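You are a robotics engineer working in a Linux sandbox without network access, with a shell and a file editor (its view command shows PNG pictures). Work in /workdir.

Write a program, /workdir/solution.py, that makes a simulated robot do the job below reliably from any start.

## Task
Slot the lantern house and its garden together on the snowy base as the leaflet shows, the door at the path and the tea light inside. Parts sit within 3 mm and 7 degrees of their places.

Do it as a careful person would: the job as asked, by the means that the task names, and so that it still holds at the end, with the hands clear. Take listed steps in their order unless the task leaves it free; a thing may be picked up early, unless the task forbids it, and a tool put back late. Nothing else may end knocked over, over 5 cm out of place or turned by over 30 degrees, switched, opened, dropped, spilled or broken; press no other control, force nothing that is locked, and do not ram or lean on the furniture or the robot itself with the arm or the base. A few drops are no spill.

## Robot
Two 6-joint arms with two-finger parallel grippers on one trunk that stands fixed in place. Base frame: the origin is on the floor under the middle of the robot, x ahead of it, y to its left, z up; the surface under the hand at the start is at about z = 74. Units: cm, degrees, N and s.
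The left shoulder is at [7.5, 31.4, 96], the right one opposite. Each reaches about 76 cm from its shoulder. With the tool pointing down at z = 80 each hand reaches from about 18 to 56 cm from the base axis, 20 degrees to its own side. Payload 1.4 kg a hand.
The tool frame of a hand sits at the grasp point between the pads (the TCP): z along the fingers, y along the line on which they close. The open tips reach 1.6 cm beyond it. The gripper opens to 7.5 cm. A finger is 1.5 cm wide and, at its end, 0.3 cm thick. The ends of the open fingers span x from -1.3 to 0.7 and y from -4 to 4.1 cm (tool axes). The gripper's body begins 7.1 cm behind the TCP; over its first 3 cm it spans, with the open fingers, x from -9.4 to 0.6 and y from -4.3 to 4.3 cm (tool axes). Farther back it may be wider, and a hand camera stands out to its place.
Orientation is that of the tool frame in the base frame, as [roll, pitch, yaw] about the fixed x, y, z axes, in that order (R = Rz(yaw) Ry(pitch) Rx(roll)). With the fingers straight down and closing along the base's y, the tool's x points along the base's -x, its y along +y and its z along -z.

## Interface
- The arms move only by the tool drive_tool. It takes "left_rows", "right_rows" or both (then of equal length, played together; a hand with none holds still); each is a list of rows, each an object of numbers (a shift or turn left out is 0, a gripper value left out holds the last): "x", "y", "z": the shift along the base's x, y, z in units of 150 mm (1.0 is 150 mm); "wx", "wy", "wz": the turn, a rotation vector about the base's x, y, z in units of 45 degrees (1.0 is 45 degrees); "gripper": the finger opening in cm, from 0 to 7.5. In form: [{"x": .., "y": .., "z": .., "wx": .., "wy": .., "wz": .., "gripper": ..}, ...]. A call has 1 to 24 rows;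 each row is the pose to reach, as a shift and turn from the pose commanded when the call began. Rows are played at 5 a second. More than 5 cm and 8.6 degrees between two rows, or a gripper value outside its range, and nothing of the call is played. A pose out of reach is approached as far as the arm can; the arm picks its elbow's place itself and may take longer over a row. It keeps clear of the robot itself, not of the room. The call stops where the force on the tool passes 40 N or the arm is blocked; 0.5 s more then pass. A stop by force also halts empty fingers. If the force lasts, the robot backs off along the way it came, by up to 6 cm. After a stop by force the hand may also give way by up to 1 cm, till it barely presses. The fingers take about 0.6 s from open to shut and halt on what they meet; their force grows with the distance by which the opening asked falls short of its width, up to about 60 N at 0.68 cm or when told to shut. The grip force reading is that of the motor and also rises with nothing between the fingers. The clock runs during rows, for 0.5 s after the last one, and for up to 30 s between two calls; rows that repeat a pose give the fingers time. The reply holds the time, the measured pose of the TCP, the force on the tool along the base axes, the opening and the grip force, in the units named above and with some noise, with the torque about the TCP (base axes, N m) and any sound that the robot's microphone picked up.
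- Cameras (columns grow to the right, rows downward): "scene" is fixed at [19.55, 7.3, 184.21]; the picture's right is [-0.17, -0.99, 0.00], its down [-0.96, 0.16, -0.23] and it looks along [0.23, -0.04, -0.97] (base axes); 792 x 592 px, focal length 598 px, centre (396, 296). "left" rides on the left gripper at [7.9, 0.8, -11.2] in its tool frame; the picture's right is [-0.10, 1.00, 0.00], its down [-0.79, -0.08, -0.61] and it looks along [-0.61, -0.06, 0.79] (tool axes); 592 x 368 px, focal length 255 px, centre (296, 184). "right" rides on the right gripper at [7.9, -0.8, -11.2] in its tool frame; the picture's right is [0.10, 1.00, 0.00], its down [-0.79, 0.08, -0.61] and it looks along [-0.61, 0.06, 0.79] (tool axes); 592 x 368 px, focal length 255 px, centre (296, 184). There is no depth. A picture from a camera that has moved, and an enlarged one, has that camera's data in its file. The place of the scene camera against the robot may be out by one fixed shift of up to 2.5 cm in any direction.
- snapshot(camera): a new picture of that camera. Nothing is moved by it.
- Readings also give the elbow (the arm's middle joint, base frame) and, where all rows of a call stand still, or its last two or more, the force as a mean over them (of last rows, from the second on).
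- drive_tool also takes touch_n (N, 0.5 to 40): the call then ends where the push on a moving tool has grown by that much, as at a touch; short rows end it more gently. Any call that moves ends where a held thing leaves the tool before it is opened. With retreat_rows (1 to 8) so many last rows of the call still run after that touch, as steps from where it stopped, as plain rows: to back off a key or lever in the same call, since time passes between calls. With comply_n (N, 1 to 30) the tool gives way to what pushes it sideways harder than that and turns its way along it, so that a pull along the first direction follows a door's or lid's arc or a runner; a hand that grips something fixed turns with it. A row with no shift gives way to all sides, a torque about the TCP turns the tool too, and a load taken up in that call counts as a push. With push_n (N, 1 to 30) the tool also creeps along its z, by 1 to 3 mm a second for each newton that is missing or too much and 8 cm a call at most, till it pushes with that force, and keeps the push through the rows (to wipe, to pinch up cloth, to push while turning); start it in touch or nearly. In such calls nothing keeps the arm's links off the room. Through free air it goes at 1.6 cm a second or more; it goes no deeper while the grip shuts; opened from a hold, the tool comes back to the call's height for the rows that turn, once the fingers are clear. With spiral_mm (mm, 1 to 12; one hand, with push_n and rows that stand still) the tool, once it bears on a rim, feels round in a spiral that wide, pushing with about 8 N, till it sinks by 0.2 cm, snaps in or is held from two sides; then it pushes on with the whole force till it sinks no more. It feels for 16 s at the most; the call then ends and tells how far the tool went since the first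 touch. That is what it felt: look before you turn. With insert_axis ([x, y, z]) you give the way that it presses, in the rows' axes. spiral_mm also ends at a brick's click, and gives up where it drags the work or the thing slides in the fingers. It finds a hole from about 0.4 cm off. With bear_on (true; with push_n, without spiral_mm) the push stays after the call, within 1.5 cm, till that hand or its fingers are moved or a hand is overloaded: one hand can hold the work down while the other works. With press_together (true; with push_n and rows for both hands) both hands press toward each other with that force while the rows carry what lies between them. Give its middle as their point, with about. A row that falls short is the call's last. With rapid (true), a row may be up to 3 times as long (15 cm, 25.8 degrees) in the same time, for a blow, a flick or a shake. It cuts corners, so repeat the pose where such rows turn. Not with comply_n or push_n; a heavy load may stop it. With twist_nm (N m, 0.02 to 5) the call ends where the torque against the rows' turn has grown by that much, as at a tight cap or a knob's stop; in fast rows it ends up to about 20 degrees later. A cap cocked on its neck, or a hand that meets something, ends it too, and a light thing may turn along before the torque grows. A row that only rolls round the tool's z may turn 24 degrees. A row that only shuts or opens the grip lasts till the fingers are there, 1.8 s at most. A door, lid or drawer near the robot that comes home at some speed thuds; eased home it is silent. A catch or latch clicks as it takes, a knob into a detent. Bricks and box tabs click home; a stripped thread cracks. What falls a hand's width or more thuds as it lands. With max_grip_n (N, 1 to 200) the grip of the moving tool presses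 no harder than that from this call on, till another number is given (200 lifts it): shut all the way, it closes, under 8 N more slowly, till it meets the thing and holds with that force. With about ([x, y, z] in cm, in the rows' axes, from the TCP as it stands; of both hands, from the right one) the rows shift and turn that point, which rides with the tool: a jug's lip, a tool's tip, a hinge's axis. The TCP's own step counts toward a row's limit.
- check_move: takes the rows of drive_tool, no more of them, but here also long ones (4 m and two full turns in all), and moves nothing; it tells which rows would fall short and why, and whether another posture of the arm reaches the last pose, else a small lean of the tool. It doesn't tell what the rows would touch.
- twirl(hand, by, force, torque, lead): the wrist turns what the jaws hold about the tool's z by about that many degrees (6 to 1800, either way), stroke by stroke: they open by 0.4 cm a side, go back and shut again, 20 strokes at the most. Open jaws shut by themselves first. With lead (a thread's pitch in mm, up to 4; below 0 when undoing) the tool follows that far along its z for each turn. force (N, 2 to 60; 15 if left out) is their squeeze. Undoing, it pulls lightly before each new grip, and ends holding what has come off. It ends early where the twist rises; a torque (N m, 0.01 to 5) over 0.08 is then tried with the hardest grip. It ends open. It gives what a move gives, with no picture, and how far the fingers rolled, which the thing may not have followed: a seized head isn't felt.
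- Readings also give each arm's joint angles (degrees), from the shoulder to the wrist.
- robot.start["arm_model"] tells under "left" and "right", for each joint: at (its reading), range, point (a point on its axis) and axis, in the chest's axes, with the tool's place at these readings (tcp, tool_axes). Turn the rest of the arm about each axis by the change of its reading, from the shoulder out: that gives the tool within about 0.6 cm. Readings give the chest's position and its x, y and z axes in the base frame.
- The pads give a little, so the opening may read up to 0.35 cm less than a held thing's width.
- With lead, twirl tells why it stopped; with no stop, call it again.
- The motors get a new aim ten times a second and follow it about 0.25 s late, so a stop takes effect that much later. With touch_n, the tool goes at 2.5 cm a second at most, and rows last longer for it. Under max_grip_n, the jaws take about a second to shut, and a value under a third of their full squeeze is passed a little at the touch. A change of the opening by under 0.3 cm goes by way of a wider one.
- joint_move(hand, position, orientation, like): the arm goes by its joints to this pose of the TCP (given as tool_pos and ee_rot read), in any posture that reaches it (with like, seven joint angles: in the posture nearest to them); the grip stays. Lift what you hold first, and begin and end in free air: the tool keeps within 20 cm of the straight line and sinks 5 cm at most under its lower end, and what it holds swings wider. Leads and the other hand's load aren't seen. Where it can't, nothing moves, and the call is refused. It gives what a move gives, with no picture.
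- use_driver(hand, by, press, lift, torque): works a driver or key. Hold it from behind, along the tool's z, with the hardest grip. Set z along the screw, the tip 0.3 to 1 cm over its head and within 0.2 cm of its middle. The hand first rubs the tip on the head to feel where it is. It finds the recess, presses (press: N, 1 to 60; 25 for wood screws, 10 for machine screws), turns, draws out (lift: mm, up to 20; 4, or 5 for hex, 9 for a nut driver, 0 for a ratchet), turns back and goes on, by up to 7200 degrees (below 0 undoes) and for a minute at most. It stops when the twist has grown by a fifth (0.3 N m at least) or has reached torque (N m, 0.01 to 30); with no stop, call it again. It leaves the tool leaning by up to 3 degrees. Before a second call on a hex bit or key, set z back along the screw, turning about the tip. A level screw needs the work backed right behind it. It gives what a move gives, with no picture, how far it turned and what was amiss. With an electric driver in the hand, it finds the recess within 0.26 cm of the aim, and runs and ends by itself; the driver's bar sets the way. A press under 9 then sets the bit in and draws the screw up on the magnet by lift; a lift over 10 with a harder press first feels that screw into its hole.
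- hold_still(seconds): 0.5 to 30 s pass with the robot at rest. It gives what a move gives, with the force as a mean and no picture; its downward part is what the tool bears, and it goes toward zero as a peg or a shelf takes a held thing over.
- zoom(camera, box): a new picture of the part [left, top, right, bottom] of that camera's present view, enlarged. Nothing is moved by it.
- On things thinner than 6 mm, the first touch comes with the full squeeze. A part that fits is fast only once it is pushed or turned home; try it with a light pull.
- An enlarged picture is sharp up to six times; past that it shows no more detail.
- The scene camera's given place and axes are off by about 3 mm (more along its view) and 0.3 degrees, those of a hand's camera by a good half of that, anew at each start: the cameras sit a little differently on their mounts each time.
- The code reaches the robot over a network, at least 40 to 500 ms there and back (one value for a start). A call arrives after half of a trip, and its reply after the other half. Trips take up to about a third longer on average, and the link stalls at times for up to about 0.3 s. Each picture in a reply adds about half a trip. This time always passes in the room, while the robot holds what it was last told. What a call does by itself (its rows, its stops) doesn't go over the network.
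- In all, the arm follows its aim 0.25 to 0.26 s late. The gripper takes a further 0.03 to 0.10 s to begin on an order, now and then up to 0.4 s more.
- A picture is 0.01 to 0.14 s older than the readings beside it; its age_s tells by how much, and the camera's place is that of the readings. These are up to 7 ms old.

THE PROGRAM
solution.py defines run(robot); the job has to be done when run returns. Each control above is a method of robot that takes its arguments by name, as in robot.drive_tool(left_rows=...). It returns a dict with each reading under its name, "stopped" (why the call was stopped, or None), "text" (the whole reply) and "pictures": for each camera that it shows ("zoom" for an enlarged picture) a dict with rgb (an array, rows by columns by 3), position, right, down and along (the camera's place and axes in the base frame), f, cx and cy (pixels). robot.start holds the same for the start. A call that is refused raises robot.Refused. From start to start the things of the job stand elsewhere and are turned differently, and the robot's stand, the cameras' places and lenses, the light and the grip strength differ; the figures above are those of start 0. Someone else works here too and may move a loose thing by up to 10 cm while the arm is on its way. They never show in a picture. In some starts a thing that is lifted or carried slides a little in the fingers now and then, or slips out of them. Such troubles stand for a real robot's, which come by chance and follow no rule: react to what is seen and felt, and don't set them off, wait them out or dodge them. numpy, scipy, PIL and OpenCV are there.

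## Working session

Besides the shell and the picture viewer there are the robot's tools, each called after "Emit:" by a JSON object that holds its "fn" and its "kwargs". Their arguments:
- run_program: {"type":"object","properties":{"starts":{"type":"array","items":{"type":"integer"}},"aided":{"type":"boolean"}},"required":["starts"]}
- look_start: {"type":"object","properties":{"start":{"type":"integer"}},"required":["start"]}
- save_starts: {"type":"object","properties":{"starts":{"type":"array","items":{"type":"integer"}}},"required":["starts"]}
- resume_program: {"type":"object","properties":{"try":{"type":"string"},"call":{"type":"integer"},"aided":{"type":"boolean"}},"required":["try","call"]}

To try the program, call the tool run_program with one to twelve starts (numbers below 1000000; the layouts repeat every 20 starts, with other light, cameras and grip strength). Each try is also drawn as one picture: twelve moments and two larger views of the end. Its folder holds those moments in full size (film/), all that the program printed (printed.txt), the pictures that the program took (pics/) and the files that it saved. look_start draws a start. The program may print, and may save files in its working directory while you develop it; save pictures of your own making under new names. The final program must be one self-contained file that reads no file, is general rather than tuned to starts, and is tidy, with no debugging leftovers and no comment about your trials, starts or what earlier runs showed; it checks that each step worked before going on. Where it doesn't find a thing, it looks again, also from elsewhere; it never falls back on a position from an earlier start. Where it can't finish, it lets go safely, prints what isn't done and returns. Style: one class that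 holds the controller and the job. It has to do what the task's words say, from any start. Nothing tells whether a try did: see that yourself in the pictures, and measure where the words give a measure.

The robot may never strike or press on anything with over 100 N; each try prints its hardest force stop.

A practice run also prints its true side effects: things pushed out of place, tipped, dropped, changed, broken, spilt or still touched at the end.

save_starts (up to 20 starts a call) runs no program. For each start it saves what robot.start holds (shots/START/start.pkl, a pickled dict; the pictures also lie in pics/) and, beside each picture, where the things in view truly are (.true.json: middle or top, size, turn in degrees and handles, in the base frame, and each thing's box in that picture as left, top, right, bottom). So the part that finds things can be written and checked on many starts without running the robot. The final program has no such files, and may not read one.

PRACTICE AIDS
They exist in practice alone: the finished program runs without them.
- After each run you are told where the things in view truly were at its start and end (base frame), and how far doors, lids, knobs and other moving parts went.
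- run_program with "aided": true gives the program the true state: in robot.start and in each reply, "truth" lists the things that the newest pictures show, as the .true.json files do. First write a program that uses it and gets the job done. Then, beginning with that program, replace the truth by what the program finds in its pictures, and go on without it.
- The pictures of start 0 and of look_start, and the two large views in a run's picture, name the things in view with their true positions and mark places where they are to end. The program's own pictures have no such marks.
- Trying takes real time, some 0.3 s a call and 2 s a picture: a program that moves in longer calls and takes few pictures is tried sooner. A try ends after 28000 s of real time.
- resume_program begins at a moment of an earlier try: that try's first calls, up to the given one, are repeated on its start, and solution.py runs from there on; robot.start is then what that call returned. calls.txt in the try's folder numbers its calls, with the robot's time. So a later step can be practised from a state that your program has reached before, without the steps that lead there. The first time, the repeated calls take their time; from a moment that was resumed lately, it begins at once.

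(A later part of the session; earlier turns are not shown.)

```bash
cd /workdir; cat src/a_geometry.py src/b_models.py
```

```text
"""Builds the lantern house on its snowy base, step by step as the leaflet shows.

Every part has a solid model. The models are fitted to the edges in the pictures, which gives the
places of the parts and the true place of each hand; each grasp and insertion is aimed by that.
Units: cm and degrees. Poses are 4 x 4 matrices.
"""
from collections import Counter
from types import SimpleNamespace as Record

import cv2
import numpy as np
from scipy import ndimage
from scipy.linalg import block_diag
from scipy.optimize import least_squares
from scipy.spatial import ConvexHull, KDTree
from scipy.spatial.transform import Rotation

# ---------------------------------------------------------------------------------------- poses

norm = np.linalg.norm
AROUND, NO_POINTS = np.r_[np.eye(3), -np.eye(3)], np.zeros((0, 3))


def inv(pose):
    back = np.swapaxes(pose, -1, -2).copy()
    back[..., :3, 3] = -np.einsum('...ij,...j->...i', back[..., :3, :3], pose[..., :3, 3])
    back[..., 3, :3] = 0
    return back


def shift(x=0.0, y=0.0, z=0.0):
    pose = np.zeros(np.broadcast(x, y, z).shape + (4, 4)) + np.eye(4)
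    pose[..., 0, 3], pose[..., 1, 3], pose[..., 2, 3] = x, y, z
    return pose


def turn(axis, degrees):
    i, j = {'x': (1, 2), 'y': (2, 0), 'z': (0, 1)}[axis]
    cos, sin = np.cos(np.radians(degrees)), np.sin(np.radians(degrees))
    pose = np.zeros(np.shape(degrees) + (4, 4)) + np.eye(4)
    pose[..., i, i], pose[..., i, j], pose[..., j, i], pose[..., j, j] = cos, -sin, sin, cos
    return pose


def planar(x, y, z, yaw):
    return shift(x, y, z) @ turn('z', yaw)


def raised(pose, height):
    return shift(z=height) @ pose


def from_vector(vector):
    """The pose of a shift and a rotation vector."""
    vector = np.asarray(vector, float)
    pose = shift(vector[..., 0], vector[..., 1], vector[..., 2])
    pose[..., :3, :3] = Rotation.from_rotvec(vector[..., 3:], degrees=True).as_matrix()
    return pose


def to_vector(pose):
    rotation = Rotation.from_matrix(pose[..., :3, :3]).as_rotvec(degrees=True)
    return np.concatenate([pose[..., :3, 3], rotation], -1)


def tidy(pose):
    return from_vector(to_vector(pose))


def apply(pose, points):
    return np.asarray(points, float) @ np.swapaxes(pose[..., :3, :3], -1, -2) + pose[..., None, :3, 3]


def yaw_of(pose):
    return np.degrees(np.arctan2(pose[..., 1, 0], pose[..., 0, 0]))


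def tilt_of(pose):
    return np.degrees(np.arccos(np.clip(pose[..., 2, 2], -1, 1)))


def wrap(degrees):
    return (degrees + 180) % 360 - 180


def apart(a, b):
    """Distance and angle between two poses."""
    vector = to_vector(inv(a) @ b)
    return norm(vector[..., :3], axis=-1), norm(vector[..., 3:], axis=-1)


def between(start, goal, shares):
    """Poses at these shares of the straight way."""
    vector = to_vector(inv(start) @ goal)
    return start @ from_vector(np.outer(shares, vector))


def row_shares(start, goal, step, degrees):
    distance, angle = apart(start, goal)
    count = int(max(1, np.ceil(distance / step), np.ceil(angle / degrees)))
    return np.arange(1, count + 1) / count


# ------------------------------------------------------------------------------------- the arms

SIDE = {'left': 1, 'right': -1}
SHOULDER_X, SHOULDER_Y, SHOULDER_Z, SHOULDER_OUT = 6.0, 30.0, 96.0, 2.0
UPPER_ARM, FOREARM, WRIST, STRAIGHT_ELBOW = 26.4, 25.225, 7.4, 13.78
ARM_REACH = 45.0
WRIST_TO_TCP = shift(4.4, 0, 16.63)
FINGERTIP = 1.6
FINGERS_DOWN = turn('y', 180)
JOINT_LOW = np.array([-100, -40, 21, -60, 25, -118])
JOINT_HIGH = np.array([100, 110, 160, 88, 155, 118])


def forward(hand, joints):
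    """Tool pose for joint angles (any leading shape)."""
    side = SIDE[hand]
    swing, shoulder, elbow, pitch, lean, roll = np.moveaxis(np.asarray(joints, float), -1, 0)
    return (shift(SHOULDER_X, side * SHOULDER_Y, SHOULDER_Z) @ turn('z', -side * swing) @ shift(SHOULDER_OUT)
            @ turn('y', shoulder) @ shift(z=UPPER_ARM) @ turn('y', elbow - STRAIGHT_ELBOW) @ shift(z=FOREARM)
            @ turn('y', pitch + STRAIGHT_ELBOW - 180) @ shift(z=-WRIST) @ turn('x', side * (lean - 90))
            @ turn('z', side * roll) @ FINGERS_DOWN @ WRIST_TO_TCP)


def inverse(hand, pose, least_elbow=STRAIGHT_ELBOW):
    """Joint angles for tool poses; the hand falls short where the elbow would have to open further."""
    side = SIDE[hand]
    wrist = pose @ inv(WRIST_TO_TCP) @ FINGERS_DOWN
    x, y, z = np.moveaxis(wrist[..., :3, 3] - [SHOULDER_X, side * SHOULDER_Y, SHOULDER_Z], -1, 0)
    swing = np.degrees(np.arctan2(y, x))
    local = turn('z', -swing) @ wrist
    out = np.arctan2(-local[..., 0, 2], local[..., 2, 2])
    lean = np.degrees(np.arcsin(np.clip(-local[..., 1, 2], -1, 1)))
    roll = np.degrees(np.arctan2(local[..., 1, 0], local[..., 1, 1]))
    reach, rise = np.hypot(x, y) - SHOULDER_OUT - WRIST * np.sin(out), z + WRIST * np.cos(out)
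    cos = (reach ** 2 + rise ** 2 - UPPER_ARM ** 2 - FOREARM ** 2) / (2 * UPPER_ARM * FOREARM)
    bend = np.maximum(np.arccos(np.clip(cos, -1, 1)), np.radians(least_elbow - STRAIGHT_ELBOW))
    shoulder = 90 - np.degrees(np.arctan2(rise, reach)
                               + np.arctan2(FOREARM * np.sin(bend), UPPER_ARM + FOREARM * np.cos(bend)))
    elbow = STRAIGHT_ELBOW + np.degrees(bend)
    return np.stack([-side * swing, shoulder, elbow, 180 - np.degrees(out) - shoulder - elbow,
                     90 + side * lean, side * roll], -1)


def rows_through(hand, joints):
    """Tool poses on from the first of these joint angles through the others, near enough together to be rows."""
    rows = []
    for start, goal in zip(joints, joints[1:]):
        fine = forward(hand, np.linspace(start, goal, 21))
        distance, angle = apart(fine[:-1], fine[1:])
        count = int(np.ceil(20 * max(distance.max() / 3.0, angle.max() / 7.5, 1e-3)))
        rows.append(np.linspace(start, goal, count + 1)[1:])
    return forward(hand, np.vstack(rows))


def joint_margin(joints):
    return np.minimum(joints - JOINT_LOW, JOINT_HIGH - joints).min(-1)


def hand_pose(x, y, z, heading=0.0, tilt=0.0):
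    """A tool pose whose camera looks along the heading, with the fingers tilted that way."""
    return planar(x, y, z, heading) @ turn('y', -tilt) @ FINGERS_DOWN


# ----------------------------------------------------------------------------- models of things

# The world's origin is the middle of the board's top, with y along its length, to the robot's left.
BOARD_OVER_FLOOR, TABLE_Z, BOARD_HALF, BASE_HEIGHT, PLY = 74.9, -0.9, (14.95, 30.95), 2.2, 0.3
TABLE, SAFE_GROUND = np.array([(-21, -55), (45, 48)]), np.array([(-15, -46), (15, 31)])
OAK, TEAL, GRID, WHITE = (207, 180, 142), (50, 97, 97), (85, 130, 128), (235, 229, 220)
SLOT, STONE, CREAM, WOOD = (70, 55, 40), (175, 165, 150), (232, 216, 170), (205, 168, 120)
RED, GREEN, BEIGE, BROWN = (155, 56, 48), (54, 90, 52), (190, 176, 142), (130, 90, 70)
TAN, BLACK, FLAME = (145, 106, 72), (50, 50, 50), (240, 160, 50)


def solid(points, colour, rim=None, decal=False):
    """A convex piece; the faces that don't look along y have the rim's colour."""
    points = np.asarray(points, float)
    hull = ConvexHull(points)
    _, first, face = np.unique(hull.equations.round(4) + 0.0, axis=0, return_index=True, return_inverse=True)
    planes, face = hull.equations[first], face.ravel()
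    edges = [np.delete(hull.simplices[i], k) for i, row in enumerate(hull.neighbors)
             for k, j in enumerate(row) if i < j and face[i] != face[j]]
    colours = np.where(abs(planes[:, 1:2]) > 0.99, colour, rim or colour)
    return Record(points=points[hull.vertices], planes=planes, edges=points[np.array(edges)],
                  colours=colours, decal=decal)


def prism(outline, axis, low, high, colour, rim=None, decal=False):
    points = [np.insert(np.asarray(outline, float), axis, level, axis=1) for level in (low, high)]
    return solid(np.vstack(points), colour, rim, decal)


def rectangle(left, right, low, high):
    return [(left, low), (right, low), (right, high), (left, high)]


def ellipse(x, y, rx, ry, count=16):
    angles = (np.arange(count) + 0.5) * 2 * np.pi / count
    grow = 2 / (1 + np.cos(np.pi / count))
    return np.c_[x + grow * rx * np.cos(angles), y + grow * ry * np.sin(angles)]


def mirrored(outline):
    return [(-x, z) for x, z in outline]


def symmetric(outline):
    return list(outline) + mirrored(outline)


def ply(outline, colour, rim=WOOD):
    return prism(outline, 1, -PLY / 2, PLY / 2, colour, rim)


def ply_pair(outline, colour):
    return [ply(outline, colour), ply(mirrored(outline), colour)]


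def tab(half, colour, rim=WOOD):
    return ply(symmetric([(half - 0.2, 0), (half, 0.25), (half, 1)]), colour, rim)


def printed(outline, colour):
    """A mark on both faces of a plate."""
    return prism(outline, 1, -PLY / 2 - 0.005, PLY / 2 + 0.005, colour, decal=True)


def paint(outline, colour):
    return prism(outline, 2, -0.01, 0.003, colour, decal=True)


def shape(solids, spacing=0.6):
    """Pieces put together, with points along their edges for clearance checks."""
    edges = np.vstack([s.edges for s in solids])
    bodies = [s for s in solids if not s.decal]
    skin = np.vstack([np.linspace(a, b, int(norm(b - a) / spacing) + 2) for s in bodies for a, b in s.edges])
    skin = skin[np.unique(np.floor(skin / (spacing / 2)), axis=0, return_index=True)[1]]

    def padded(arrays):
        return np.array([np.resize(each, (max(map(len, arrays)), each.shape[1])) for each in arrays], float)

    corners = np.vstack([s.points for s in solids])
    low, high = corners.min(0), corners.max(0)
    return Record(edges=edges, skin=skin, corners=corners[ConvexHull(corners).vertices],
                  low=low, high=high, centre=(low + high) / 2, size=high - low,
                  points=padded([s.points for s in solids]), planes=padded([s.planes for s in solids]),
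                  colours=padded([s.colours for s in solids]), body=np.vstack([s.planes for s in bodies]),
                  starts=np.cumsum([len(s.planes) for s in bodies[:-1]], dtype=int))


def wall_shape(door):
    if door:
        marks = [np.vstack([ellipse(0, 4, 0.87, 0.87), rectangle(-0.87, 0.87, 1.13, 4)])]
        marks += [rectangle(x - 0.845, x + 0.845, 3.43, 5.37) for x in (-2.1, 2.1)]
    else:
        marks = [rectangle(x - 0.845, x + 0.845, 3, 4.94) for x in (-1.9, 0, 1.9)]
    return shape([tab(2.4, RED), ply(rectangle(-4.8, 4.8, 1, 3.75), RED),
                  ply(symmetric([(3.42, 3.75), (3.42, 6.2), (3.22, 6.6)]), RED)]
                 + ply_pair([(3.78, 3.75), (4.8, 3.75), (4.8, 6.6), (3.98, 6.6), (3.78, 6.2)], RED)
                 + [printed(mark, WHITE) for mark in marks])


def gable_shape():
    return shape([ply(symmetric([(4, 2.8), (4, 5.2), (0, 9.2)]), BEIGE),
                  ply(symmetric([(2.42, 0), (2.62, 0.4), (2.62, 2.8)]), BEIGE)]
                 + ply_pair([(3.18, 0), (4, 0), (4, 2.8), (2.98, 2.8), (2.98, 0.4)], BEIGE)
                 + [printed(rectangle(-0.82, 0.82, 2, 3.9), RED)])


def tabbed_tree_shape():
    return shape([tab(1.2, GREEN), ply(symmetric([(2.4, 1), (2.4, 1.3), (1.4, 3.4)]), GREEN),
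                  ply(symmetric([(1.9, 3.4), (1.5, 4.35)]), GREEN)]
                 + ply_pair([(0.18, 4.35), (1.5, 4.35), (0.97, 5.6), (0.18, 5.6)], GREEN)
                 + ply_pair([(0.18, 5.6), (1.4, 5.6), (0.67, 7.8), (0.38, 7.8), (0.18, 7.4)], GREEN))


def pointed_tree_shape():
    return shape(ply_pair([(0.38, 0), (2.4, 0), (2.4, 0.3), (1.4, 2.4), (0.18, 2.4), (0.18, 0.4)], GREEN)
                 + ply_pair([(0.18, 2.4), (1.9, 2.4), (1.48, 3.4), (0.18, 3.4)], GREEN)
                 + [ply(symmetric([(1.48, 3.4), (0.97, 4.6)]), GREEN), ply(symmetric([(1.4, 4.6), (0.67, 6.8)]), GREEN),
                    ply(symmetric([(0.67, 6.8), (0, 8.2)]), WHITE)])


def fence_shape():
    picket = np.array(symmetric([(0.34, 1), (0.34, 3.45), (0, 3.9)]))
    return shape([tab(2.2, TAN), ply(rectangle(-3.34, 3.34, 1, 1.35), TAN), ply(rectangle(-3.34, 3.34, 2.6, 3), TAN)]
                 + [ply(picket + (x, 0), TAN) for x in np.linspace(-3, 3, 6)])


def snowman_shape():
    return shape([tab(0.9, WHITE), ply(ellipse(0, 2.05, 1.5, 1.5, 20), WHITE), ply(ellipse(0, 4.15, 1.05, 1.05), WHITE),
                  ply(rectangle(-0.95, 0.95, 5, 5.25), BLACK), ply(rectangle(-0.6, 0.6, 5.25, 6.4), BLACK),
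                  printed(symmetric([(0.75, 3.15), (0.7, 3.52)]), RED)])


def light_shape():
    flame = [(x, y, z) for x, y in ellipse(0, 0, 0.36, 0.36, 8) for z in (2.3, 2.65)] + [(0, 0, 3.45), (0, 0, 1.6)]
    return shape([prism(ellipse(0, 0, 1.8, 1.8, 24), 2, 0, 1.6, WHITE), solid(flame, FLAME)])


ROOF_INSIDE, ROOF_RIDGE, CHIMNEY_X = 4.59, 5.01, 2.0


def roof_shape():
    """Its origin lies on the table when it stands on its eaves; x runs along the ridge."""
    solids = []
    for s in (1, -1):
        def snow(corners, s=s):
            points = [(np.clip(x, -4.7, 4.7), s * y, ROOF_RIDGE - y + rise) for x, y in corners for rise in (-0.01, 0.005)]
            return solid(points, WHITE, decal=True)

        solids.append(prism([(0, ROOF_INSIDE), (0, ROOF_RIDGE), (s * 4.8, 0.21), (s * 4.59, 0)], 0, -4.7, 4.7, BROWN))
        solids.append(snow(rectangle(-4.7, 4.7, 0, 1.54)))
        solids += [snow(np.array(symmetric([(0.68, 1.54), (0.12, 2.27)])) + (x, 0)) for x in np.linspace(-4.7, 4.7, 7)]
        solids += [prism([(0, ROOF_INSIDE), (s * 2.18, 2.42), (s * 1.7, 1.94), (0, 3.64)], 0, x - 0.12, x + 0.12, WHITE)
                   for x in (-4.12, 4.12)]
    for x, radius in [(x, 0.51) for x in np.linspace(-3.64, 0.44, 5)] + [(3.73, 0.67)]:
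        top = [(x + radius * np.cos(a), 6.78 - radius + radius * np.sin(a)) for a in np.linspace(0, np.pi, 6)]
        solids.append(ply([(x - radius, 4.8), (x + radius, 4.8)] + top, WHITE, WHITE))
    return shape(solids)


def chimney_shape():
    legs = [prism([(s * 1.2, 0), (s * 1.2, 3.7), (0, 3.7), (0, 1.2)], 0, -1, 1, RED) for s in (1, -1)]
    return shape(legs + [prism(rectangle(-1.1, 1.1, -1.3, 1.3), 2, 3.7, 4, WHITE)])


RING_Y = 2.5
SLOTS = {'door wall': (0, -0.3, 4.88), 'window wall': (0, 5.3, 4.88), 'left': (-8.3, 3.5, 2.48),
         'right': (8.3, -1.2, 2.48), 'snowman': (3, -5.6, 1.88), 'fence': (-5.2, -5.8, 4.48)}


def base_shape():
    """Its origin lies in the middle of its top; the path leads toward -y."""
    outer, inner = ellipse(0, RING_Y, 2.15, 2.15, 20), ellipse(0, RING_Y, 1.88, 1.88, 20)
    stones = [(0, -1.7), (-0.4, -3.1), (0.1, -4.5), (-0.3, -5.9), (0.1, -7.2)]
    return shape([prism(rectangle(-11, 11, -8, 8), 2, -BASE_HEIGHT, 0, WHITE)]
                 + [paint(rectangle(x - size / 2, x + size / 2, y - 0.32, y + 0.32), SLOT) for x, y, size in SLOTS.values()]
                 + [paint(ellipse(x, y, 0.64, 0.47, 10), STONE) for x, y in stones]
                 + [prism([outer[i - 1], outer[i], inner[i], inner[i - 1]], 2, 0, 0.5, CREAM) for i in range(20)], 1.0)


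# Where each flat part stands on the board (x, y, yaw), and the length of its rack.
RACKS = {'door wall': (-12, 21.5, -90, 4.8), 'window wall': (-6.5, 21.5, -90, 4.8),
         'first gable': (-9, -16.5, 0, 4.0), 'second gable': (-9, -21.7, 0, 4.0),
         'first tabbed half': (-1, 17.5, -90, 2.4), 'second tabbed half': (-1, 26, -90, 2.4),
         'first pointed half': (-2.5, -27.2, 0, 4.4), 'second pointed half': (-11, -27.2, 0, 4.4),
         'snowman': (5, 17, -90, 1.8), 'fence': (5, 25.5, -90, 4.4)}
RACK_POINTS = np.vstack([apply(planar(x, y, 0, yaw), [(u, v, 0) for u, v in rectangle(-size / 2, size / 2, -0.7, 0.7)])
                         for x, y, yaw, size in RACKS.values()])


def board_shape():
    x, y = BOARD_HALF
    solids = [prism(rectangle(-x, x, -y, y), 2, low, high, colour)
              for low, high, colour in ((-0.1, 0, TEAL), (TABLE_Z, -0.1, TAN))]
    solids += [paint(rectangle(x - 0.05, x + 0.05, -30, 30), GRID) for x in range(-10, 11, 5)]
    solids += [paint(rectangle(-14, 14, y - 0.05, y + 0.05), GRID) for y in range(-25, 26, 5)]
    for x, y, yaw, length in RACKS.values():
        for s in (1, -1):
            outline = [(u, s * v, 0) for u, v in rectangle(-length / 2, length / 2, 0.2, 0.68)]
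            solids.append(prism(apply(planar(x, y, 0, yaw), outline)[:, :2], 2, 0, 0.8, WOOD))
    return shape(solids, 5.0)


def leaflet_shape():
    """Its origin lies in the middle of its foot; it leans toward +x."""
    return shape([prism([(0, 0.2), (18.9, 26.5), (19.2, 26.3), (0.3, 0)], 1, -21, 21, WHITE)], 3.0)


def finger_shape(side):
    """In the tool's axes, with the pad's tip at y = 0."""
    levels = [(1.6, -0.58, 0, 0.24), (1.45, -0.73, 0.02, 0.31), (-1.05, -3.17, 0.13, 0.76), (-4.0, -5.38, 0.23, 2.0),
              (-6.3, -9.0, 0.3, 2.4)]
    rings = [[(x, side * y, z) for x in (0.6, back) for y in (inner, outer)] for z, back, inner, outer in levels]
    return shape([solid(a + b, BLACK) for a, b in zip(rings, rings[1:])])


def hand_shape():
    """The gripper's body, the wrist, and the camera on its bracket, in the tool's axes."""
    return shape([prism(rectangle(-9.5, 0.7, -4.4, 4.4), 2, -10.1, -6.6, BLACK),
                  prism(ellipse(-4.4, 0, 3.2, 3.2, 8), 2, -16, -10.1, BLACK),
                  prism(ellipse(-4.4, 0, 4.6, 4.6, 8), 2, -24, -16, BLACK),
                  prism(rectangle(-1.5, 9, -1.5, 1.5), 2, -15.5, -12.8, BLACK),
                  prism(rectangle(6.2, 11.2, -2.5, 2.5), 2, -14, -10, BLACK)], 1.5)


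def trunk_shape():
    """The robot's cross-beam and shoulders."""
    return shape([prism(rectangle(-5, 16.5, -46, 46), 2, 70, 87, BLACK)]
                 + [prism(ellipse(SHOULDER_X, s * SHOULDER_Y, 8, 8, 8), 2, 88, 104, BLACK) for s in (1, -1)], 4.0)


def inside(points, area, margin=0.0):
    return ((points[..., :2] > area[0] + margin) & (points[..., :2] < area[1] - margin)).all(-1)


def ground(points):
    return np.where((abs(points[..., :2]) < BOARD_HALF).all(-1), 0, TABLE_Z)


def distance_to(model, points, limit=3.0):
    """The least distance of each set of points from a shape; above the limit it is only a lower bound."""
    distance = np.maximum(model.low - points, points - model.high).max(-1)
    near = distance < limit
    if near.any():
        beyond = model.body.astype(np.float32) @ np.c_[points[near], np.ones(near.sum())].T.astype(np.float32)
        distance[near] = np.maximum(distance[near], np.min([piece.max(0) for piece in np.split(beyond, model.starts)], 0))
    return distance.min(-1)


def clearance(model, poses, other, other_pose):
    """The gap between a shape at each of the poses and another shape, up to 3 cm."""
    relative, gap = inv(other_pose) @ poses, np.full(len(poses), 3.0)
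    corners = apply(relative, model.corners)
    near = np.flatnonzero(np.maximum(other.low - corners.max(1), corners.min(1) - other.high).max(1) < 3)
    for some in np.array_split(near, len(near) // 50 + 1) if len(near) else ():
        gap[some] = np.minimum(distance_to(other, apply(relative[some], model.skin)),
                               distance_to(model, apply(inv(relative[some]), other.skin)))
    return np.minimum(gap, 3.0)
```

```bash
cd /workdir; cat src/c_vision.py
```

```text
# --------------------------------------------------------------------------------------- vision

OPPONENT = np.array([[0.2, 0.2, 0.2], [1, -1, 0], [-0.35, -0.35, 0.7]], np.float32).T
RANDOM = np.random.default_rng(0)


def thing(name, model=None, pose=None, parent=None):
    """A frame in the world, with or without a shape. Its pose counts from its parent."""
    pose = np.eye(4) if pose is None else pose
    return Record(name=name, shape=model, pose=pose, parent=parent, share=0.0, amount=0.0, flat=False, known=True)


def world(item):
    return item.pose if item.parent is None else world(item.parent) @ item.pose


def rides_on(item, carrier):
    return item is carrier or (item.parent is not None and rides_on(item.parent, carrier))


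def present(item):
    return item.known and (item.parent is None or present(item.parent))


def among(item, things):
    return any(item is other for other in things)


def camera_pose(picture):
    pose = shift(*picture['position'])
    axes = np.array([picture['right'], picture['down'], picture['along']], float).T
    pose[:3, :3] = Rotation.from_matrix(axes).as_matrix()
    return pose


def make_view(picture, camera):
    rgb = np.asarray(picture['rgb'], np.float32)
    return Record(camera=camera, f=picture['f'], centre=np.array([picture['cx'], picture['cy']], float), rgb=rgb,
                  size=np.array(rgb.shape[1::-1]), image=cv2.GaussianBlur(rgb @ OPPONENT, (0, 0), 0.7),
                  slopes={}, enlarged=None)


def to_pixels(view, points):
    """Points in the camera's axes as pixels."""
    return view.centre + view.f * points[..., :2] / np.maximum(points[..., 2:], 0.5)


def project(view, points):
    return to_pixels(view, apply(inv(world(view.camera)), points))


def rays(view, pixels):
    """Directions in the camera's axes, of depth 1."""
    return np.concatenate([(pixels - view.centre) / view.f, np.ones(pixels.shape[:-1] + (1,))], -1)


def on_level(view, pixels, z):
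    """Where the pixels' rays meet a horizontal plane."""
    pose = world(view.camera)
    directions = rays(view, np.asarray(pixels, float)) @ pose[:3, :3].T
    return pose[:3, 3] + directions * (z - pose[2, 3]) / np.minimum(directions[..., 2:], -1e-3)


def cast(view, things, pixels):
    """Depth, thing and shaded colour that the model shows at these pixels."""
    (x, y, _), camera = rays(view, pixels).T.astype(np.float32, order='C'), inv(world(view.camera))
    depth, owner = np.full(len(pixels), np.inf, np.float32), np.full(len(pixels), -1)
    colour = np.tile(np.array(OAK, float), (len(pixels), 1))

    def within(low, high, some):
        return (x[some] > low[0]) & (x[some] < high[0]) & (y[some] > low[1]) & (y[some] < high[1]) & (depth[some] > low[2])

    for index, item in enumerate(things):
        model, pose = item.shape, camera @ world(item)
        seen = apply(pose, model.points).T.astype(np.float32)
        seen[:2] /= np.maximum(seen[2], 0.1)
        low, high = seen.min(1), seen.max(1)
        low[:2, low[2] < 0.5], high[:2, low[2] < 0.5], low[2, high[2] < 0.5] = -np.inf, np.inf, np.inf
        near = np.flatnonzero(within(low.min(1), high.max(1), slice(None)))
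        if not len(near):
            continue
        piece, ray = np.nonzero(within(low[..., None], high[..., None], near))
        (a, b, c, d), ray = (model.planes @ inv(pose)).T.astype(np.float32).take(piece, 2), near[ray]
        slope = a * x[ray] + b * y[ray] + c
        reach = -d / np.where(slope == 0, 1e-9, slope)
        entry = np.where(slope < 0, reach, -np.inf)
        enter, leave = entry.max(0), np.where(slope < 0, np.inf, reach).min(0)
        hit = np.flatnonzero((enter > 0.5) & (enter < np.minimum(leave, depth[ray])))
        hit = hit[np.argsort(-enter[hit])]
        piece, face, ray = piece[hit], entry[:, hit].argmax(0), ray[hit]
        shade = 0.7 + 0.3 * model.planes[..., :3] @ world(item)[2, :3]
        depth[ray], owner[ray], colour[ray] = enter[hit], index, (model.colours * shade[..., None])[piece, face]
    return depth, owner, colour


def edge_on(view, item):
    way = (inv(world(item)) @ world(view.camera))[:3, 3] - item.shape.centre
    return item.flat and abs(way[1]) < 0.2 * norm(way)


def edge_samples(view, things, wanted, spacing=7.0):
    """Points on the wanted things' visible edges, with the change of colour to expect across them.
    Between faces of one colour the light decides which is the brighter, so the change may go either way."""
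    camera, found = inv(world(view.camera)), []
    for index, item in enumerate(things):
        if not among(item, wanted):
            continue
        pose = camera @ world(item)
        ends = item.shape.edges
        pieces = np.ceil(norm(ends[:, 1] - ends[:, 0], axis=1) / 3).astype(int)
        edge = np.repeat(np.arange(len(ends)), pieces)
        rank = np.arange(len(edge)) - np.repeat(np.cumsum(pieces) - pieces, pieces)
        span = (ends[edge, 1] - ends[edge, 0]) / pieces[edge, None]
        start = ends[edge, 0] + span * rank[:, None]
        a, b = apply(pose, start), apply(pose, start + span)
        line = to_pixels(view, b) - to_pixels(view, a)
        length = norm(line, axis=1)
        count = np.where((np.minimum(a[:, 2], b[:, 2]) > 3) & (length > 2.5), np.ceil(length / spacing), 0).astype(int)
        edge = np.repeat(np.arange(len(start)), count)
        along = (np.arange(len(edge)) - np.repeat(np.cumsum(count) - count, count) + 0.5) / count[edge]
        points = start[edge] + span[edge] * along[:, None]
        seen = apply(pose, points)
        pixels = to_pixels(view, seen)
        keep = ((pixels > 3) & (pixels < view.size - 3)).all(1)
        if view.enlarged is not None:
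            keep &= ((pixels < view.enlarged[:2]) | (pixels > view.enlarged[2:])).any(1)
        normal = line[edge, ::-1] * (1, -1) / length[edge, None]
        weight = np.minimum(length[edge] / count[edge] / spacing, 1)
        found.append(np.c_[np.full(len(edge), index), points, pixels, normal, seen[:, 2], weight][keep])
    rows = np.vstack(found) if found else np.zeros((0, 10))
    cell = np.c_[rows[:, 0], np.floor(rows[:, 4:6] / 1.5), np.round(abs(rows[:, 6]) * 4), np.floor(rows[:, 8] * 2)]
    rows = rows[np.unique(cell, axis=0, return_index=True)[1]]
    rows = rows[cast(view, things, rows[:, 4:6])[0] > rows[:, 8] - 0.06]
    beside = rows[:, 4:6] + np.array([-1.3, -0.4, 0.4, 1.3])[:, None, None] * rows[:, 6:8]
    depth, owner, colour = (a.reshape((4, len(rows)) + a.shape[1:]) for a in cast(view, things, beside.reshape(-1, 2)))
    contrast = (colour[2] + colour[3] - colour[0] - colour[1]) / 2 @ OPPONENT
    masked = ((owner != rows[:, 0]) & (depth < rows[:, 8] - 0.5)).any(0)
    either = (colour_angle(colour, colour[0]) < 0.01).all(0)
    outline = np.ptp(np.minimum(depth[1:3], 200), axis=0) > 0.4
    keep = ((norm(contrast, axis=1) > 9) | either & outline) & (owner == rows[:, 0]).any(0) & ~masked
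    contrast[either] = np.maximum(abs(contrast[either]), (25, 0, 0))
    rows = rows[keep]
    trusted = np.array([not edge_on(view, item) for item in things])[rows[:, 0].astype(int)]
    return Record(owner=rows[:, 0].astype(int), points=rows[:, 1:4], pixels=rows[:, 4:6], normal=rows[:, 6:8],
                  depth=rows[:, 8], weight=rows[:, 9], contrast=contrast[keep], either=either[keep], trusted=trusted)


def sample_image(image, pixels):
    flat = (pixels.reshape(-1, pixels.shape[-2], 2) - 0.5).astype(np.float32)
    values = cv2.remap(image, flat[..., 0], flat[..., 1], cv2.INTER_LINEAR, borderMode=cv2.BORDER_REPLICATE)
    return values.reshape(pixels.shape[:-1] + (-1,))


def likeness(change, contrast, either):
    """How strong a change of colour is in the expected way, and from 0 to 1 how well it agrees."""
    size = norm(contrast, axis=-1)
    along = (change * contrast).sum(-1) / size
    along = np.maximum(along, -along * either)
    return along, along / (along + 0.25 * size + 3) * (along / (norm(change, axis=-1) + 1e-3)) ** 2


def edge_peaks(view, samples, reach):
    """The likeliest edges across each sample: their offsets in pixels and their merits."""
    steps = np.arange(-reach - 2, reach + 3.0)
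    line = samples.pixels[:, None] + steps[:, None] * samples.normal[:, None]
    tangent = samples.normal[:, None, ::-1] * (1, -1)
    profile = sum(sample_image(view.image, line + k * tangent) for k in (-1.5, 0, 1.5)) / 3
    change = (profile[:, 2:] - profile[:, :-2]) * 1.5
    strength, merit = likeness(change, samples.contrast[:, None], samples.either[:, None])
    before, here, after = strength[:, :-2], strength[:, 1:-1], strength[:, 2:]
    merit = merit[:, 1:-1] * ((here >= before) & (here > after))
    offset = steps[2:-2] + np.clip(0.5 * (before - after) / np.minimum(before - 2 * here + after, -1e-6), -0.5, 0.5)
    best = np.argsort(-merit, axis=1)[:, :4]
    return np.take_along_axis(offset, best, 1), np.take_along_axis(merit, best, 1)


def placed(things, samples):
    poses = np.array([world(item) for item in things])[samples.owner]
    return np.einsum('nij,nj->ni', poses[:, :3, :3], samples.points) + poses[:, :3, 3]


def carried(view, things, samples, item):
    """For each sample: 1 if it moves with the frame, -1 if the camera does, 0 if both or neither."""
    riders = np.array([rides_on(other, item) for other in things], float)
    return riders[samples.owner] - rides_on(view.camera, item)


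def freedom(item, spread, pivot=None):
    """How far a frame may be off, in the pivot's axes: standard deviations of its shift and turn, or a covariance."""
    pivot = np.eye(4) if pivot is None else inv(world(item)) @ pivot
    root = np.linalg.cholesky(spread) if np.ndim(spread) == 2 else np.diag(np.maximum(spread, 1e-3))
    return Record(item=item, pivot=tidy(pivot), root=root, expected=item.pose @ pivot)


def nudge(free, step):
    free.item.pose = tidy(free.item.pose @ free.pivot @ from_vector(step) @ inv(free.pivot))


def linearised(view, things, samples, freedoms):
    """How far each sample has moved across its edge, and the derivative by the frames' poses."""
    points, camera = placed(things, samples), world(view.camera)
    seen = apply(inv(camera), points)
    moved = ((to_pixels(view, seen) - samples.pixels) * samples.normal).sum(1)
    pull = np.c_[samples.normal, -(samples.normal * seen[:, :2]).sum(1) / seen[:, 2]] * (view.f / seen[:, 2:])
    columns = []
    for free in freedoms:
        pose = world(free.item) @ free.pivot
        way = pull @ camera[:3, :3].T @ pose[:3, :3]
        lever = np.radians(np.cross(apply(inv(pose), points), way))
        columns.append(np.c_[way, lever] * carried(view, things, samples, free.item)[:, None])
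    return moved, np.hstack(columns)


def refine(views, things, wanted, freedoms, reaches=(10, 4)):
    """Fits the free frames to the edges. Notes on each wanted thing the amount of its edges in view and the
    share that agree. Returns the covariance of the frames."""
    root = block_diag(*[free.root for free in freedoms])
    stiffness = np.linalg.inv(root @ root.T)
    for reach in reaches:
        sets = [(view, edge_samples(view, things, wanted)) for view in views]
        sets = [(view, samples, *edge_peaks(view, samples, reach)) for view, samples in sets if len(samples.owner)]
        for width in np.r_[np.geomspace(reach * 0.6, 1.0, 7), 1.0]:
            normal = stiffness
            gradient = -stiffness @ np.concatenate([to_vector(inv(free.expected) @ free.item.pose @ free.pivot)
                                                    for free in freedoms])
            agree, total = np.zeros(len(things)), np.zeros(len(things))
            for view, samples, offsets, merits in sets:
                moved, jacobian = linearised(view, things, samples, freedoms)
                noise = np.hypot(0.7, 0.012 * view.f / samples.depth)
                loose = norm(jacobian @ root, axis=1)
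                scale = np.hypot(noise, np.minimum(width, 2 * loose))[:, None]
                miss = offsets - moved[:, None]
                votes = merits ** 2 / (1 + (miss / scale) ** 2 / 2) ** 2
                best = votes.argmax(1)[:, None]
                miss, vote, merit = (np.take_along_axis(a, best, 1)[:, 0] for a in (miss, votes, merits))
                weight = vote * samples.weight * samples.trusted / noise ** 2
                normal = normal + jacobian.T @ (jacobian * weight[:, None])
                gradient += jacobian.T @ (weight * miss)
                good = (merit > 0.25) & (abs(miss) < 1 + noise)
                agree += np.bincount(samples.owner, samples.weight * good, len(things))
                total += np.bincount(samples.owner, samples.weight, len(things))
            for free, change in zip(freedoms, np.linalg.solve(normal, gradient).reshape(-1, 6)):
                nudge(free, change)
    for item, good, amount in zip(things, agree, total):
        if among(item, wanted):
            item.share, item.amount = good / max(amount, 1e-6), amount
    return np.linalg.inv(normal)


def slopes(view, blur):
    if blur not in view.slopes:
        smooth = cv2.GaussianBlur(view.image, (0, 0), blur)
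        view.slopes[blur] = [np.ascontiguousarray(g * 2.5 * blur, np.float32) for g in np.gradient(smooth, axis=(1, 0))]
    return view.slopes[blur]


def search(view, things, wanted, free, count=500):
    """Moves one frame, within its freedom, to where the edges agree best. Returns their mean likeness."""
    samples = edge_samples(view, things, wanted)
    sign = carried(view, things, samples, free.item)
    chosen = RANDOM.permutation(np.flatnonzero(sign * samples.trusted))
    chosen = chosen[np.argsort(-samples.weight[chosen] * RANDOM.uniform(0.2, 1, len(chosen)))[:240]]
    if len(chosen) < 6:
        return 0.0
    pose = world(free.item) @ free.pivot
    points, to_camera = apply(inv(pose), placed(things, samples)[chosen]), inv(world(view.camera)) @ pose
    normal, contrast = samples.normal[chosen].astype(np.float32), samples.contrast[chosen].astype(np.float32)
    jacobian = linearised(view, things, samples, [free])[1][chosen] @ free.root
    stretch, axes = np.linalg.eigh(jacobian.T @ jacobian / len(chosen))
    stretch = np.sqrt(np.maximum(stretch, 1e-9))
    width, best = stretch.max(), np.zeros((1, 6))
    while True:
        steps = RANDOM.normal(size=(count, 6)) * np.minimum(1, width / stretch) @ axes.T
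        steps[:len(best)] = 0
        tries = best[np.arange(count) % len(best)] + steps
        moves = from_vector(tries @ free.root.T)
        pixels = to_pixels(view, apply(to_camera @ (moves if sign[chosen[0]] > 0 else inv(moves)), points))
        across, down = slopes(view, 2.0 ** int(np.clip(np.log2(width / 2), 0, 3)))
        change = sample_image(across, pixels) * normal[:, :1] + sample_image(down, pixels) * normal[:, 1:]
        inside = ((pixels > 0) & (pixels < view.size)).all(-1)
        merit = np.where(inside, likeness(change, contrast, samples.either[chosen])[1], 0.12).mean(1)
        merit -= 0.002 * (tries ** 2).sum(1)
        best = tries[np.argsort(-merit)[:12]]
        if width < 2.5:
            nudge(free, free.root @ best[0])
            return merit.max()
        width /= 1.8


def colour_angle(a, b):
    cos = (a * np.asarray(b, float)).sum(-1) / (norm(a, axis=-1) * norm(b, axis=-1) + 1e-6)
    return np.arccos(np.clip(cos, -1, 1))


def balanced_colours(view):
    """Every other pixel with its colour, balanced so that the board has its usual one."""
    rgb = cv2.resize(view.rgb, None, fx=0.5, fy=0.5, interpolation=cv2.INTER_AREA)
    pixels = np.indices(rgb.shape[:2])[::-1].reshape(2, -1).T * 2 + 1.0
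    rgb = rgb.reshape(-1, 3)
    board = colour_angle(rgb, TEAL) < 0.12
    return pixels, rgb * (TEAL / np.median(rgb[board], 0) if board.sum() > 200 else 1)


def spot_map(points, weights, cell=0.5, half=110):
    """Sums the weights on a level grid; returns it with the coordinate of each row and column."""
    edges = np.arange(-half, half + cell, cell)
    grid = np.histogram2d(points[:, 0], points[:, 1], (edges, edges), weights=weights)[0]
    return grid.astype(np.float32), edges[:-1] + cell / 2


def fit_board(view, free):
    """Moves the frame that carries the camera till the board's colour lies on the board and the table's beside it."""
    pixels, rgb = balanced_colours(view)
    size = view.size[::-1] // 2
    teal, oak = (ndimage.binary_opening(((colour_angle(rgb, colour) < limit) & (rgb.sum(1) > 120)).reshape(size),
                                        iterations=2) for colour, limit in ((TEAL, 0.12), (OAK, 0.07)))
    if teal.sum() < 1500:
        return
    hull = cv2.convexHull(np.argwhere(teal)[:, ::-1].astype(np.int32))
    inside = cv2.fillConvexPoly(np.zeros(size, np.uint8), hull, 1) > 0
    outline = inside & ~ndimage.binary_erosion(inside)
    on_edge = ndimage.binary_dilation(teal) & ndimage.binary_dilation(oak & ~inside, iterations=4)
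    pixels, on_edge, start = pixels[outline.ravel()], on_edge[outline], free.item.pose

    def misses(step):
        free.item.pose = start
        nudge(free, free.root @ step)
        outside = (abs(on_level(view, pixels, 0)[:, :2]) - BOARD_HALF).max(1)
        return np.r_[np.where(on_edge, outside, np.maximum(outside, 0)), 0.3 * step]

    rough = least_squares(misses, np.zeros(6), loss='soft_l1').x
    misses(least_squares(misses, rough, loss='cauchy', f_scale=0.4).x)


def colour_gap(a, b):
    """How unlike two colours are; shade counts for little."""
    return np.hypot(colour_angle(a, b), 0.1 * np.log((norm(a, axis=-1) + 1) / norm(b, axis=-1)))


def sightings(view, things, item, blind):
    """Patches of the item's colours that the known things don't account for: their middles and their areas."""
    pixels, rgb = balanced_colours(view)
    own = np.min([colour_gap(rgb, colour) for colour in item.colours], 0)
    pixels, rgb, own = pixels[own < 0.12], rgb[own < 0.12], own[own < 0.12]
    _, owner, expected = cast(view, things, pixels)
    hidden = np.isin(owner, [i for i, other in enumerate(things) if among(other, blind)])
    level, width = min(item.shape.size) / 2, max(item.shape.size) / 1.5
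    points = on_level(view, pixels, level)[(own + 0.02 < colour_gap(rgb, expected)) & ~hidden]
    grid, axis = spot_map(points, (2 * norm(points - world(view.camera)[:3, 3], axis=1) / view.f) ** 2)
    patch = (cv2.GaussianBlur(grid, (0, 0), width) - cv2.GaussianBlur(grid, (0, 0), 2 * width)) * 2 * np.pi * width ** 2
    peaks = np.argwhere((patch == ndimage.maximum_filter(patch, 7)) & (patch > 0.03 * width ** 2))
    return np.c_[axis[peaks], np.full(len(peaks), level)], patch[tuple(peaks.T)]


def middle(item):
    return apply(world(item), [item.shape.centre])[0]


def corners_of(item):
    return apply(world(item), item.shape.corners)


def resting(model, pose):
    """The shape turned as in the pose, with its middle over the origin and its lowest point on it."""
    return shift(*-apply(pose, [model.centre])[0, :2], -apply(pose, model.corners)[:, 2].min()) @ pose


def lying(item, spot, yaw, rest):
    """The item's pose when it rests on the ground with its middle over the spot."""
    return planar(*spot[:2], ground(np.asarray(spot)), yaw) @ resting(item.shape, rest)


def settled(item):
    """The pose into which the item falls when it is let go on level ground."""
    turned = min((world(item) @ inv(rest) for rest in item.rests), key=tilt_of)
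    return lying(item, middle(item), yaw_of(turned), inv(turned) @ world(item))


def upright_freedom(item, slide, rise, rock, spin):
    return freedom(item, [slide, slide, rise, rock, rock, spin], shift(*middle(item)))


def evidence(item):
    return item.amount * (2 * item.share - 1)


def recognise(views, things, item, poses, rise, rock):
    """Tries the item near each of the poses, and leaves it in the one that fits best."""
    slide, trials, fits = 0.25 + 0.1 * max(item.shape.size), [], []
    for item.pose in poses:
        trials.append((search(views[-1], things, [item], upright_freedom(item, slide, rise, rock, 10), 200), item.pose))
    for _, item.pose in sorted(trials, key=lambda trial: -trial[0])[:5]:
        search(views[-1], things, [item], upright_freedom(item, slide / 3, rise, rock, 4), 300)
        refine(views, things, [item], [upright_freedom(item, 0.5, rise, rock, 5)], (6, 4))
        fits.append((evidence(item), item.pose, item.share, item.amount))
    _, item.pose, item.share, item.amount = max(fits, key=lambda fit: fit[0])


def compare_twin(view, things, item):
    """Weighs the item's pose against the turned one that looks nearly the same, and keeps the likelier."""
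    fits, start = [], item.pose
    for yaw in (0, item.twin):
        item.pose = start @ turn('z', yaw)
        search(view, things, [item], upright_freedom(item, 0.3, 0.15, 2, 3), 300)
        refine([view], things, [item], [upright_freedom(item, 0.4, 0.2, 2, 3)], (6, 4))
        fits.append((evidence(item), item.pose, item.share, item.amount))
    lead = item.lead + fits[0][0] - fits[1][0]
    item.lead, (_, item.pose, item.share, item.amount) = abs(lead), fits[int(lead < 0)]


def zoom_box(view, points):
    """The part of the picture, in its own proportions, that holds the points."""
    pixels = project(view, points).clip(0, view.size)
    size = view.size * np.clip(((pixels.max(0) - pixels.min(0) + 16) / view.size).max(), 1 / 5.5, 0.6)
    corner = np.clip((pixels.max(0) + pixels.min(0) - size) / 2, 0, view.size - size)
    return [int(value) for value in (*corner, *(corner + size))]
```

```bash
cd /workdir; cat src/d_job.py; cat src/g_run.py
```

```text
# -------------------------------------------------------------------------------------- the job

GRASP = np.dtype([('pose', float, (4, 4)), ('width', float), ('opening', float), ('cost', float), ('low', bool)])
TILTS = (-10, 0, 10, 20, 30, 40, 47)
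ALONG, ACROSS, ALL_ROUND = (0, 180), (90, -90), range(0, 360, 15)
UPRIGHT, FLAT = np.eye(4), turn('x', 90)
FOUND, FITS, MISFITS, SURE_LEAD = 0.65, 0.55, 0.3, 12


def grasps(spots, headings, tilts, width, slack, frame=UPRIGHT, low=False):
    """Tool poses in a part's axes, for spots of the fingertips in the frame, each with a cost.
    In a low grasp the fingertips go on down to what lies under them."""
    return [(frame @ hand_pose(x, y, z, heading, tilt) @ shift(z=-FINGERTIP), width, min(width + slack, 7.5), cost, low)
            for x, y, z, cost in spots for heading in headings for tilt in tilts]


def low_grasps(frame, headings, tilts, width, slack, cost=0.0):
    """With the fingertips' lowest corners just over the frame's origin."""
    return [grasp for heading in headings for tilt in tilts
            for spot in [(0.38 * np.sign(tilt), 0, 0.16 + 0.6 * abs(np.sin(np.radians(tilt))), cost)]
            for grasp in grasps([spot], [0], [tilt], width, slack, frame @ turn('z', heading), True)]


def plate_grasps(z, *offsets):
    return grasps([(0, 0, z, 0)] + [(side * x, 0, z, 0.5 * x) for x in offsets for side in (1, -1)], ALONG, TILTS, PLY, 1.4)


def pointed_grasps():
    """The fingers must pass beside the other half, or else hold the tip alone."""
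    beside = [grasps([(side * (0.98 + 1.6 * np.tan(np.radians(tilt))), 0, 5.0, 0)], [heading], [tilt], PLY, 1.4)
              for side, heading in zip((1, -1), ALONG) for tilt in (0, 10)]
    tip = [grasps([(0, 0, 7.0 + 0.25 * np.sin(np.radians(tilt)), 1)], ALONG, [tilt], PLY, 1.4) for tilt in TILTS[1:]]
    return sum(beside + tip, [])


def rim_grasps(frame, half_x, half_z, angles=(90, 180, 270)):
    """By the faces of a plate whose middle lies at the frame, from its sides and its foot."""
    return [grasp for angle in angles for depth in [(half_x if angle % 180 else half_z) - 1.8]
            for grasp in grasps([(0, 0, depth, 1)], ALONG, (0, 25), PLY, 1.4, frame @ turn('y', angle))]


def edge_grasps(*spans):
    """By the edges of a plate that lies. A span is its middle (x, z), its angle from upright, its width and a cost."""
    return [grasp for x, z, angle, width, cost in spans for side in ((1, -1) if x else (1,))
            for frame in [inv(FLAT) @ planar(side * x, -z, -PLY / 2, side * angle)]
            for grasp in low_grasps(frame, ALONG, (-20, 0, 20, 38), width, 1.2, cost)]


def light_grasps(tilts):
    """The fingertips stay above the ring."""
    return [grasp for tilt in tilts for sin in [np.sin(np.radians(tilt))]
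            for grasp in grasps([(0, 0, 0.7 + 0.45 * abs(sin), 0)], [0], [tilt], 3.6, 2.2, shift(0.4 * sin))]


def chimney_grasps(tilts, sink=0.0):
    return [grasp for headings, width, cost in ((ALONG, 2.6, 0), (ACROSS, 2.2, 0.5)) for heading in headings for tilt in tilts
            for x in [sink * np.sign(tilt)]
            for grasp in grasps([(x, 0, 2.3, cost), (x, 0, 3.35, cost + 1)], [0], [tilt], width, 1.8, turn('z', heading))]


def turned(rows, yaws):
    return [(turn('z', yaw) @ pose, *rest) for yaw in yaws for pose, *rest in rows]


def part(name, model, colours, usual, rescues, rests, tumbles=(), rock=3.0, turns=range(0, 360, 30), twin=None):
    """A thing to be fitted, with its usual grasps and more for when it has fallen. It lies in one of the rests,
    turned any way and rocked by about so many degrees; after a fall it may lean, or lie in one of the tumbles.
    Turned by its twin angle it looks nearly the same; its lead tells how sure its turn is."""
    item = thing(name, model)
    item.grasps, item.all_grasps = np.rec.array(usual, GRASP), np.rec.array(usual + rescues, GRASP)
    item.all_grasps.cost[len(usual):] += 2
    item.tumbles = [turn(axis, angle) @ rests[0] for axis in 'xy' for angle in (25, -25)] + list(tumbles)
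    item.colours, item.rests, item.rock, item.turns, item.twin, item.lead = colours, rests, rock, turns, twin, 0.0
    item.known = item.seen = item.flat = name in RACKS
    item.rack = item.pose = planar(*RACKS[name][:2], 0, RACKS[name][2]) if item.flat else np.eye(4)
    return item


def in_rack(item):
    return item.flat and not item.parent and tilt_of(item.pose) < 20 and norm((item.pose - item.rack)[:3, 3]) < 2


def unsure(item):
    return item.twin and not item.parent and item.lead < SURE_LEAD


def missing(item):
    return item.share < MISFITS and item.amount > 30


def lose(item):
    """Gives up what is known of the item's place, but for a hint where to look."""
    item.pose, item.parent, item.known, item.lead = world(item), None, False, 0.0


def make_plates():
    wall = [RED], plate_grasps(4.6, 1.5), edge_grasps((0, 3.3, 0, 6.6, 0), (1.6, 3.3, 0, 6.6, 0.3), (4.3, 3.8, 0, 5.6, 1))
    kinds = {'door wall': (wall_shape(True), *wall), 'window wall': (wall_shape(False), *wall),
             'gable': (gable_shape(), [BEIGE], plate_grasps(7.0),
                       edge_grasps((2.2, 2.9, 22.5, 6.3, 0), (0.95, 5.6, -67.5, 6.8, 0.5))),
             'tabbed half': (tabbed_tree_shape(), [GREEN], plate_grasps(5.7),
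                             edge_grasps((0, 1.15, 90, 4.8, 0), (0, 3.4, 90, 3.8, 0.5), (0, 5.6, 90, 2.8, 1))),
             'pointed half': (pointed_tree_shape(), [GREEN], pointed_grasps(),
                              edge_grasps((0, 0.15, 90, 4.8, 0.5), (0, 2.4, 90, 3.8, 0), (0, 4.6, 90, 2.8, 1))),
             'snowman': (snowman_shape(), [WHITE, RED, BLACK, WOOD],
                         plate_grasps(4.3) + grasps([(0, 0, 5.45, 3)], ACROSS, TILTS, 1.2, 1.4),
                         edge_grasps((0, 2.05, 90, 3.0, 0), (0, 3.2, 0, 6.4, 1), (0, 4.15, 90, 2.1, 1))),
             'fence': (fence_shape(), [TAN], plate_grasps(2.2, 1.2) + grasps([(0, 0, 2.2, 3)], ACROSS, TILTS, 6.68, 1.4),
                       edge_grasps((0, 2.2, 90, 6.68, 0), (1.8, 1.95, 0, 3.9, 0.5)))}
    steep = [turn('x', 30), turn('x', 30) @ turn('y', 90), turn('x', 30) @ turn('y', -90)]
    return [part(name, model, colours, usual, edges + rim_grasps(shift(*model.centre), *model.size[::2] / 2), [FLAT], steep, 6)
            for name in RACKS for key, (model, colours, usual, edges) in kinds.items() if name.endswith(key)]


def make_parts():
    crest = [(-0.3, 0, 5.4, 0), (-1.7, 0, 5.4, 0.5), (-3.2, 0, 5.4, 1.5), (3.7, 0, 5.4, 3)]
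    crest = (grasps(crest, ALONG, TILTS, PLY, 1.8) + grasps([(-1.6, 0, 5.6, 3)], ACROSS, TILTS, 5.1, 1.6)
             + grasps([(3.73, 0, 5.6, 4)], ACROSS, TILTS, 1.34, 1.4))
    slopes = turned(rim_grasps(shift(0, 3.65, 1.15) @ turn('x', 45), 4.7, 1.45), ALONG)
    slants = chimney_grasps((-105, -90, -75, -60, -50, -44, 52, 62, 75, 90, 105, 120), 0.5)
    return make_plates() + [
        part('base', base_shape(), [WHITE], low_grasps(shift(y=RING_Y), ALL_ROUND, TILTS[1:], 4.3, 2.0), [], [UPRIGHT], rock=0),
        part('roof', roof_shape(), [BROWN], crest, slopes, [UPRIGHT],
             [turn('y', 90), turn('y', -90), turn('x', 125), turn('x', -125)], 4, twin=180),
        part('chimney', chimney_shape(), [RED], chimney_grasps(TILTS) + slants,
             chimney_grasps((-140, 140, 180)) + chimney_grasps((-40, 40, 47, 52), -0.5),
             [UPRIGHT, turn('x', 88.5), turn('y', 88.5)], [turn('x', 180)], twin=90),
        part('tea light', light_shape(), [WHITE], turned(light_grasps((-35, -20, *TILTS, 60, 72)), ALL_ROUND),
             turned(light_grasps((-120, -60, 100, 135, 170)), ALL_ROUND), [UPRIGHT],
             [turn('z', yaw) @ turn('x', angle) for yaw in ALL_ROUND[::2] for angle in (90, 133)], 10, [0])]


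def step(name, seat, turns, entry, supports=(), on='base'):
    """A part's seat, the turns that leave it the same, and the height over it at which the joint begins."""
    seats = (seat[..., None, :, :] @ turn('z', np.array(turns))).reshape(-1, 4, 4)
    return Record(name=name, seats=seats, entry=entry, supports=supports, on=on)


def slot(name):
    return shift(*SLOTS[name][:2], -1)


WALLS, GABLES = ('door wall', 'window wall'), ('first gable', 'second gable')
ROOF_SEAT = shift(0, RING_Y, 9.2 - ROOF_INSIDE)
STEPS = [step('tea light', shift(y=RING_Y), ALL_ROUND, 0.5),
         step('door wall', slot('door wall'), ALONG, 1.0),
         step('window wall', slot('window wall'), ALONG, 1.0),
         step('first gable', shift(-3.6, RING_Y), ACROSS, 5.6, WALLS),
         step('second gable', shift(3.6, RING_Y), ACROSS, 5.6, WALLS),
         step('roof', ROOF_SEAT, [0], 1.5, GABLES),
         step('chimney', shift(CHIMNEY_X, 0, ROOF_RIDGE - 1.2), ALONG, 2.0, on='roof'),
         step('first tabbed half', slot('left'), ALONG, 1.0),
         step('second tabbed half', slot('right'), ALONG, 1.0),
         step('first pointed half', raised(slot('left'), 1), ACROSS, 6.8, ['first tabbed half']),
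         step('second pointed half', raised(slot('right'), 1), ACROSS, 6.8, ['second tabbed half']),
         step('snowman', slot('snowman'), [0], 1.0),
         step('fence', slot('fence'), ALONG, 1.0)]
STEP_OF = {each.name: each for each in STEPS}


def run(robot):
    builder = Builder(robot)
    try:
        builder.build()
    except (InterruptedError, robot.Refused) as trouble:
        print(f'Stopping: {trouble}')
    builder.finish()
    undone = [each.name for each in builder.undone()]
    print('Not in place: ' + ', '.join(undone) if undone else 'The lantern house and its garden are built.')
```

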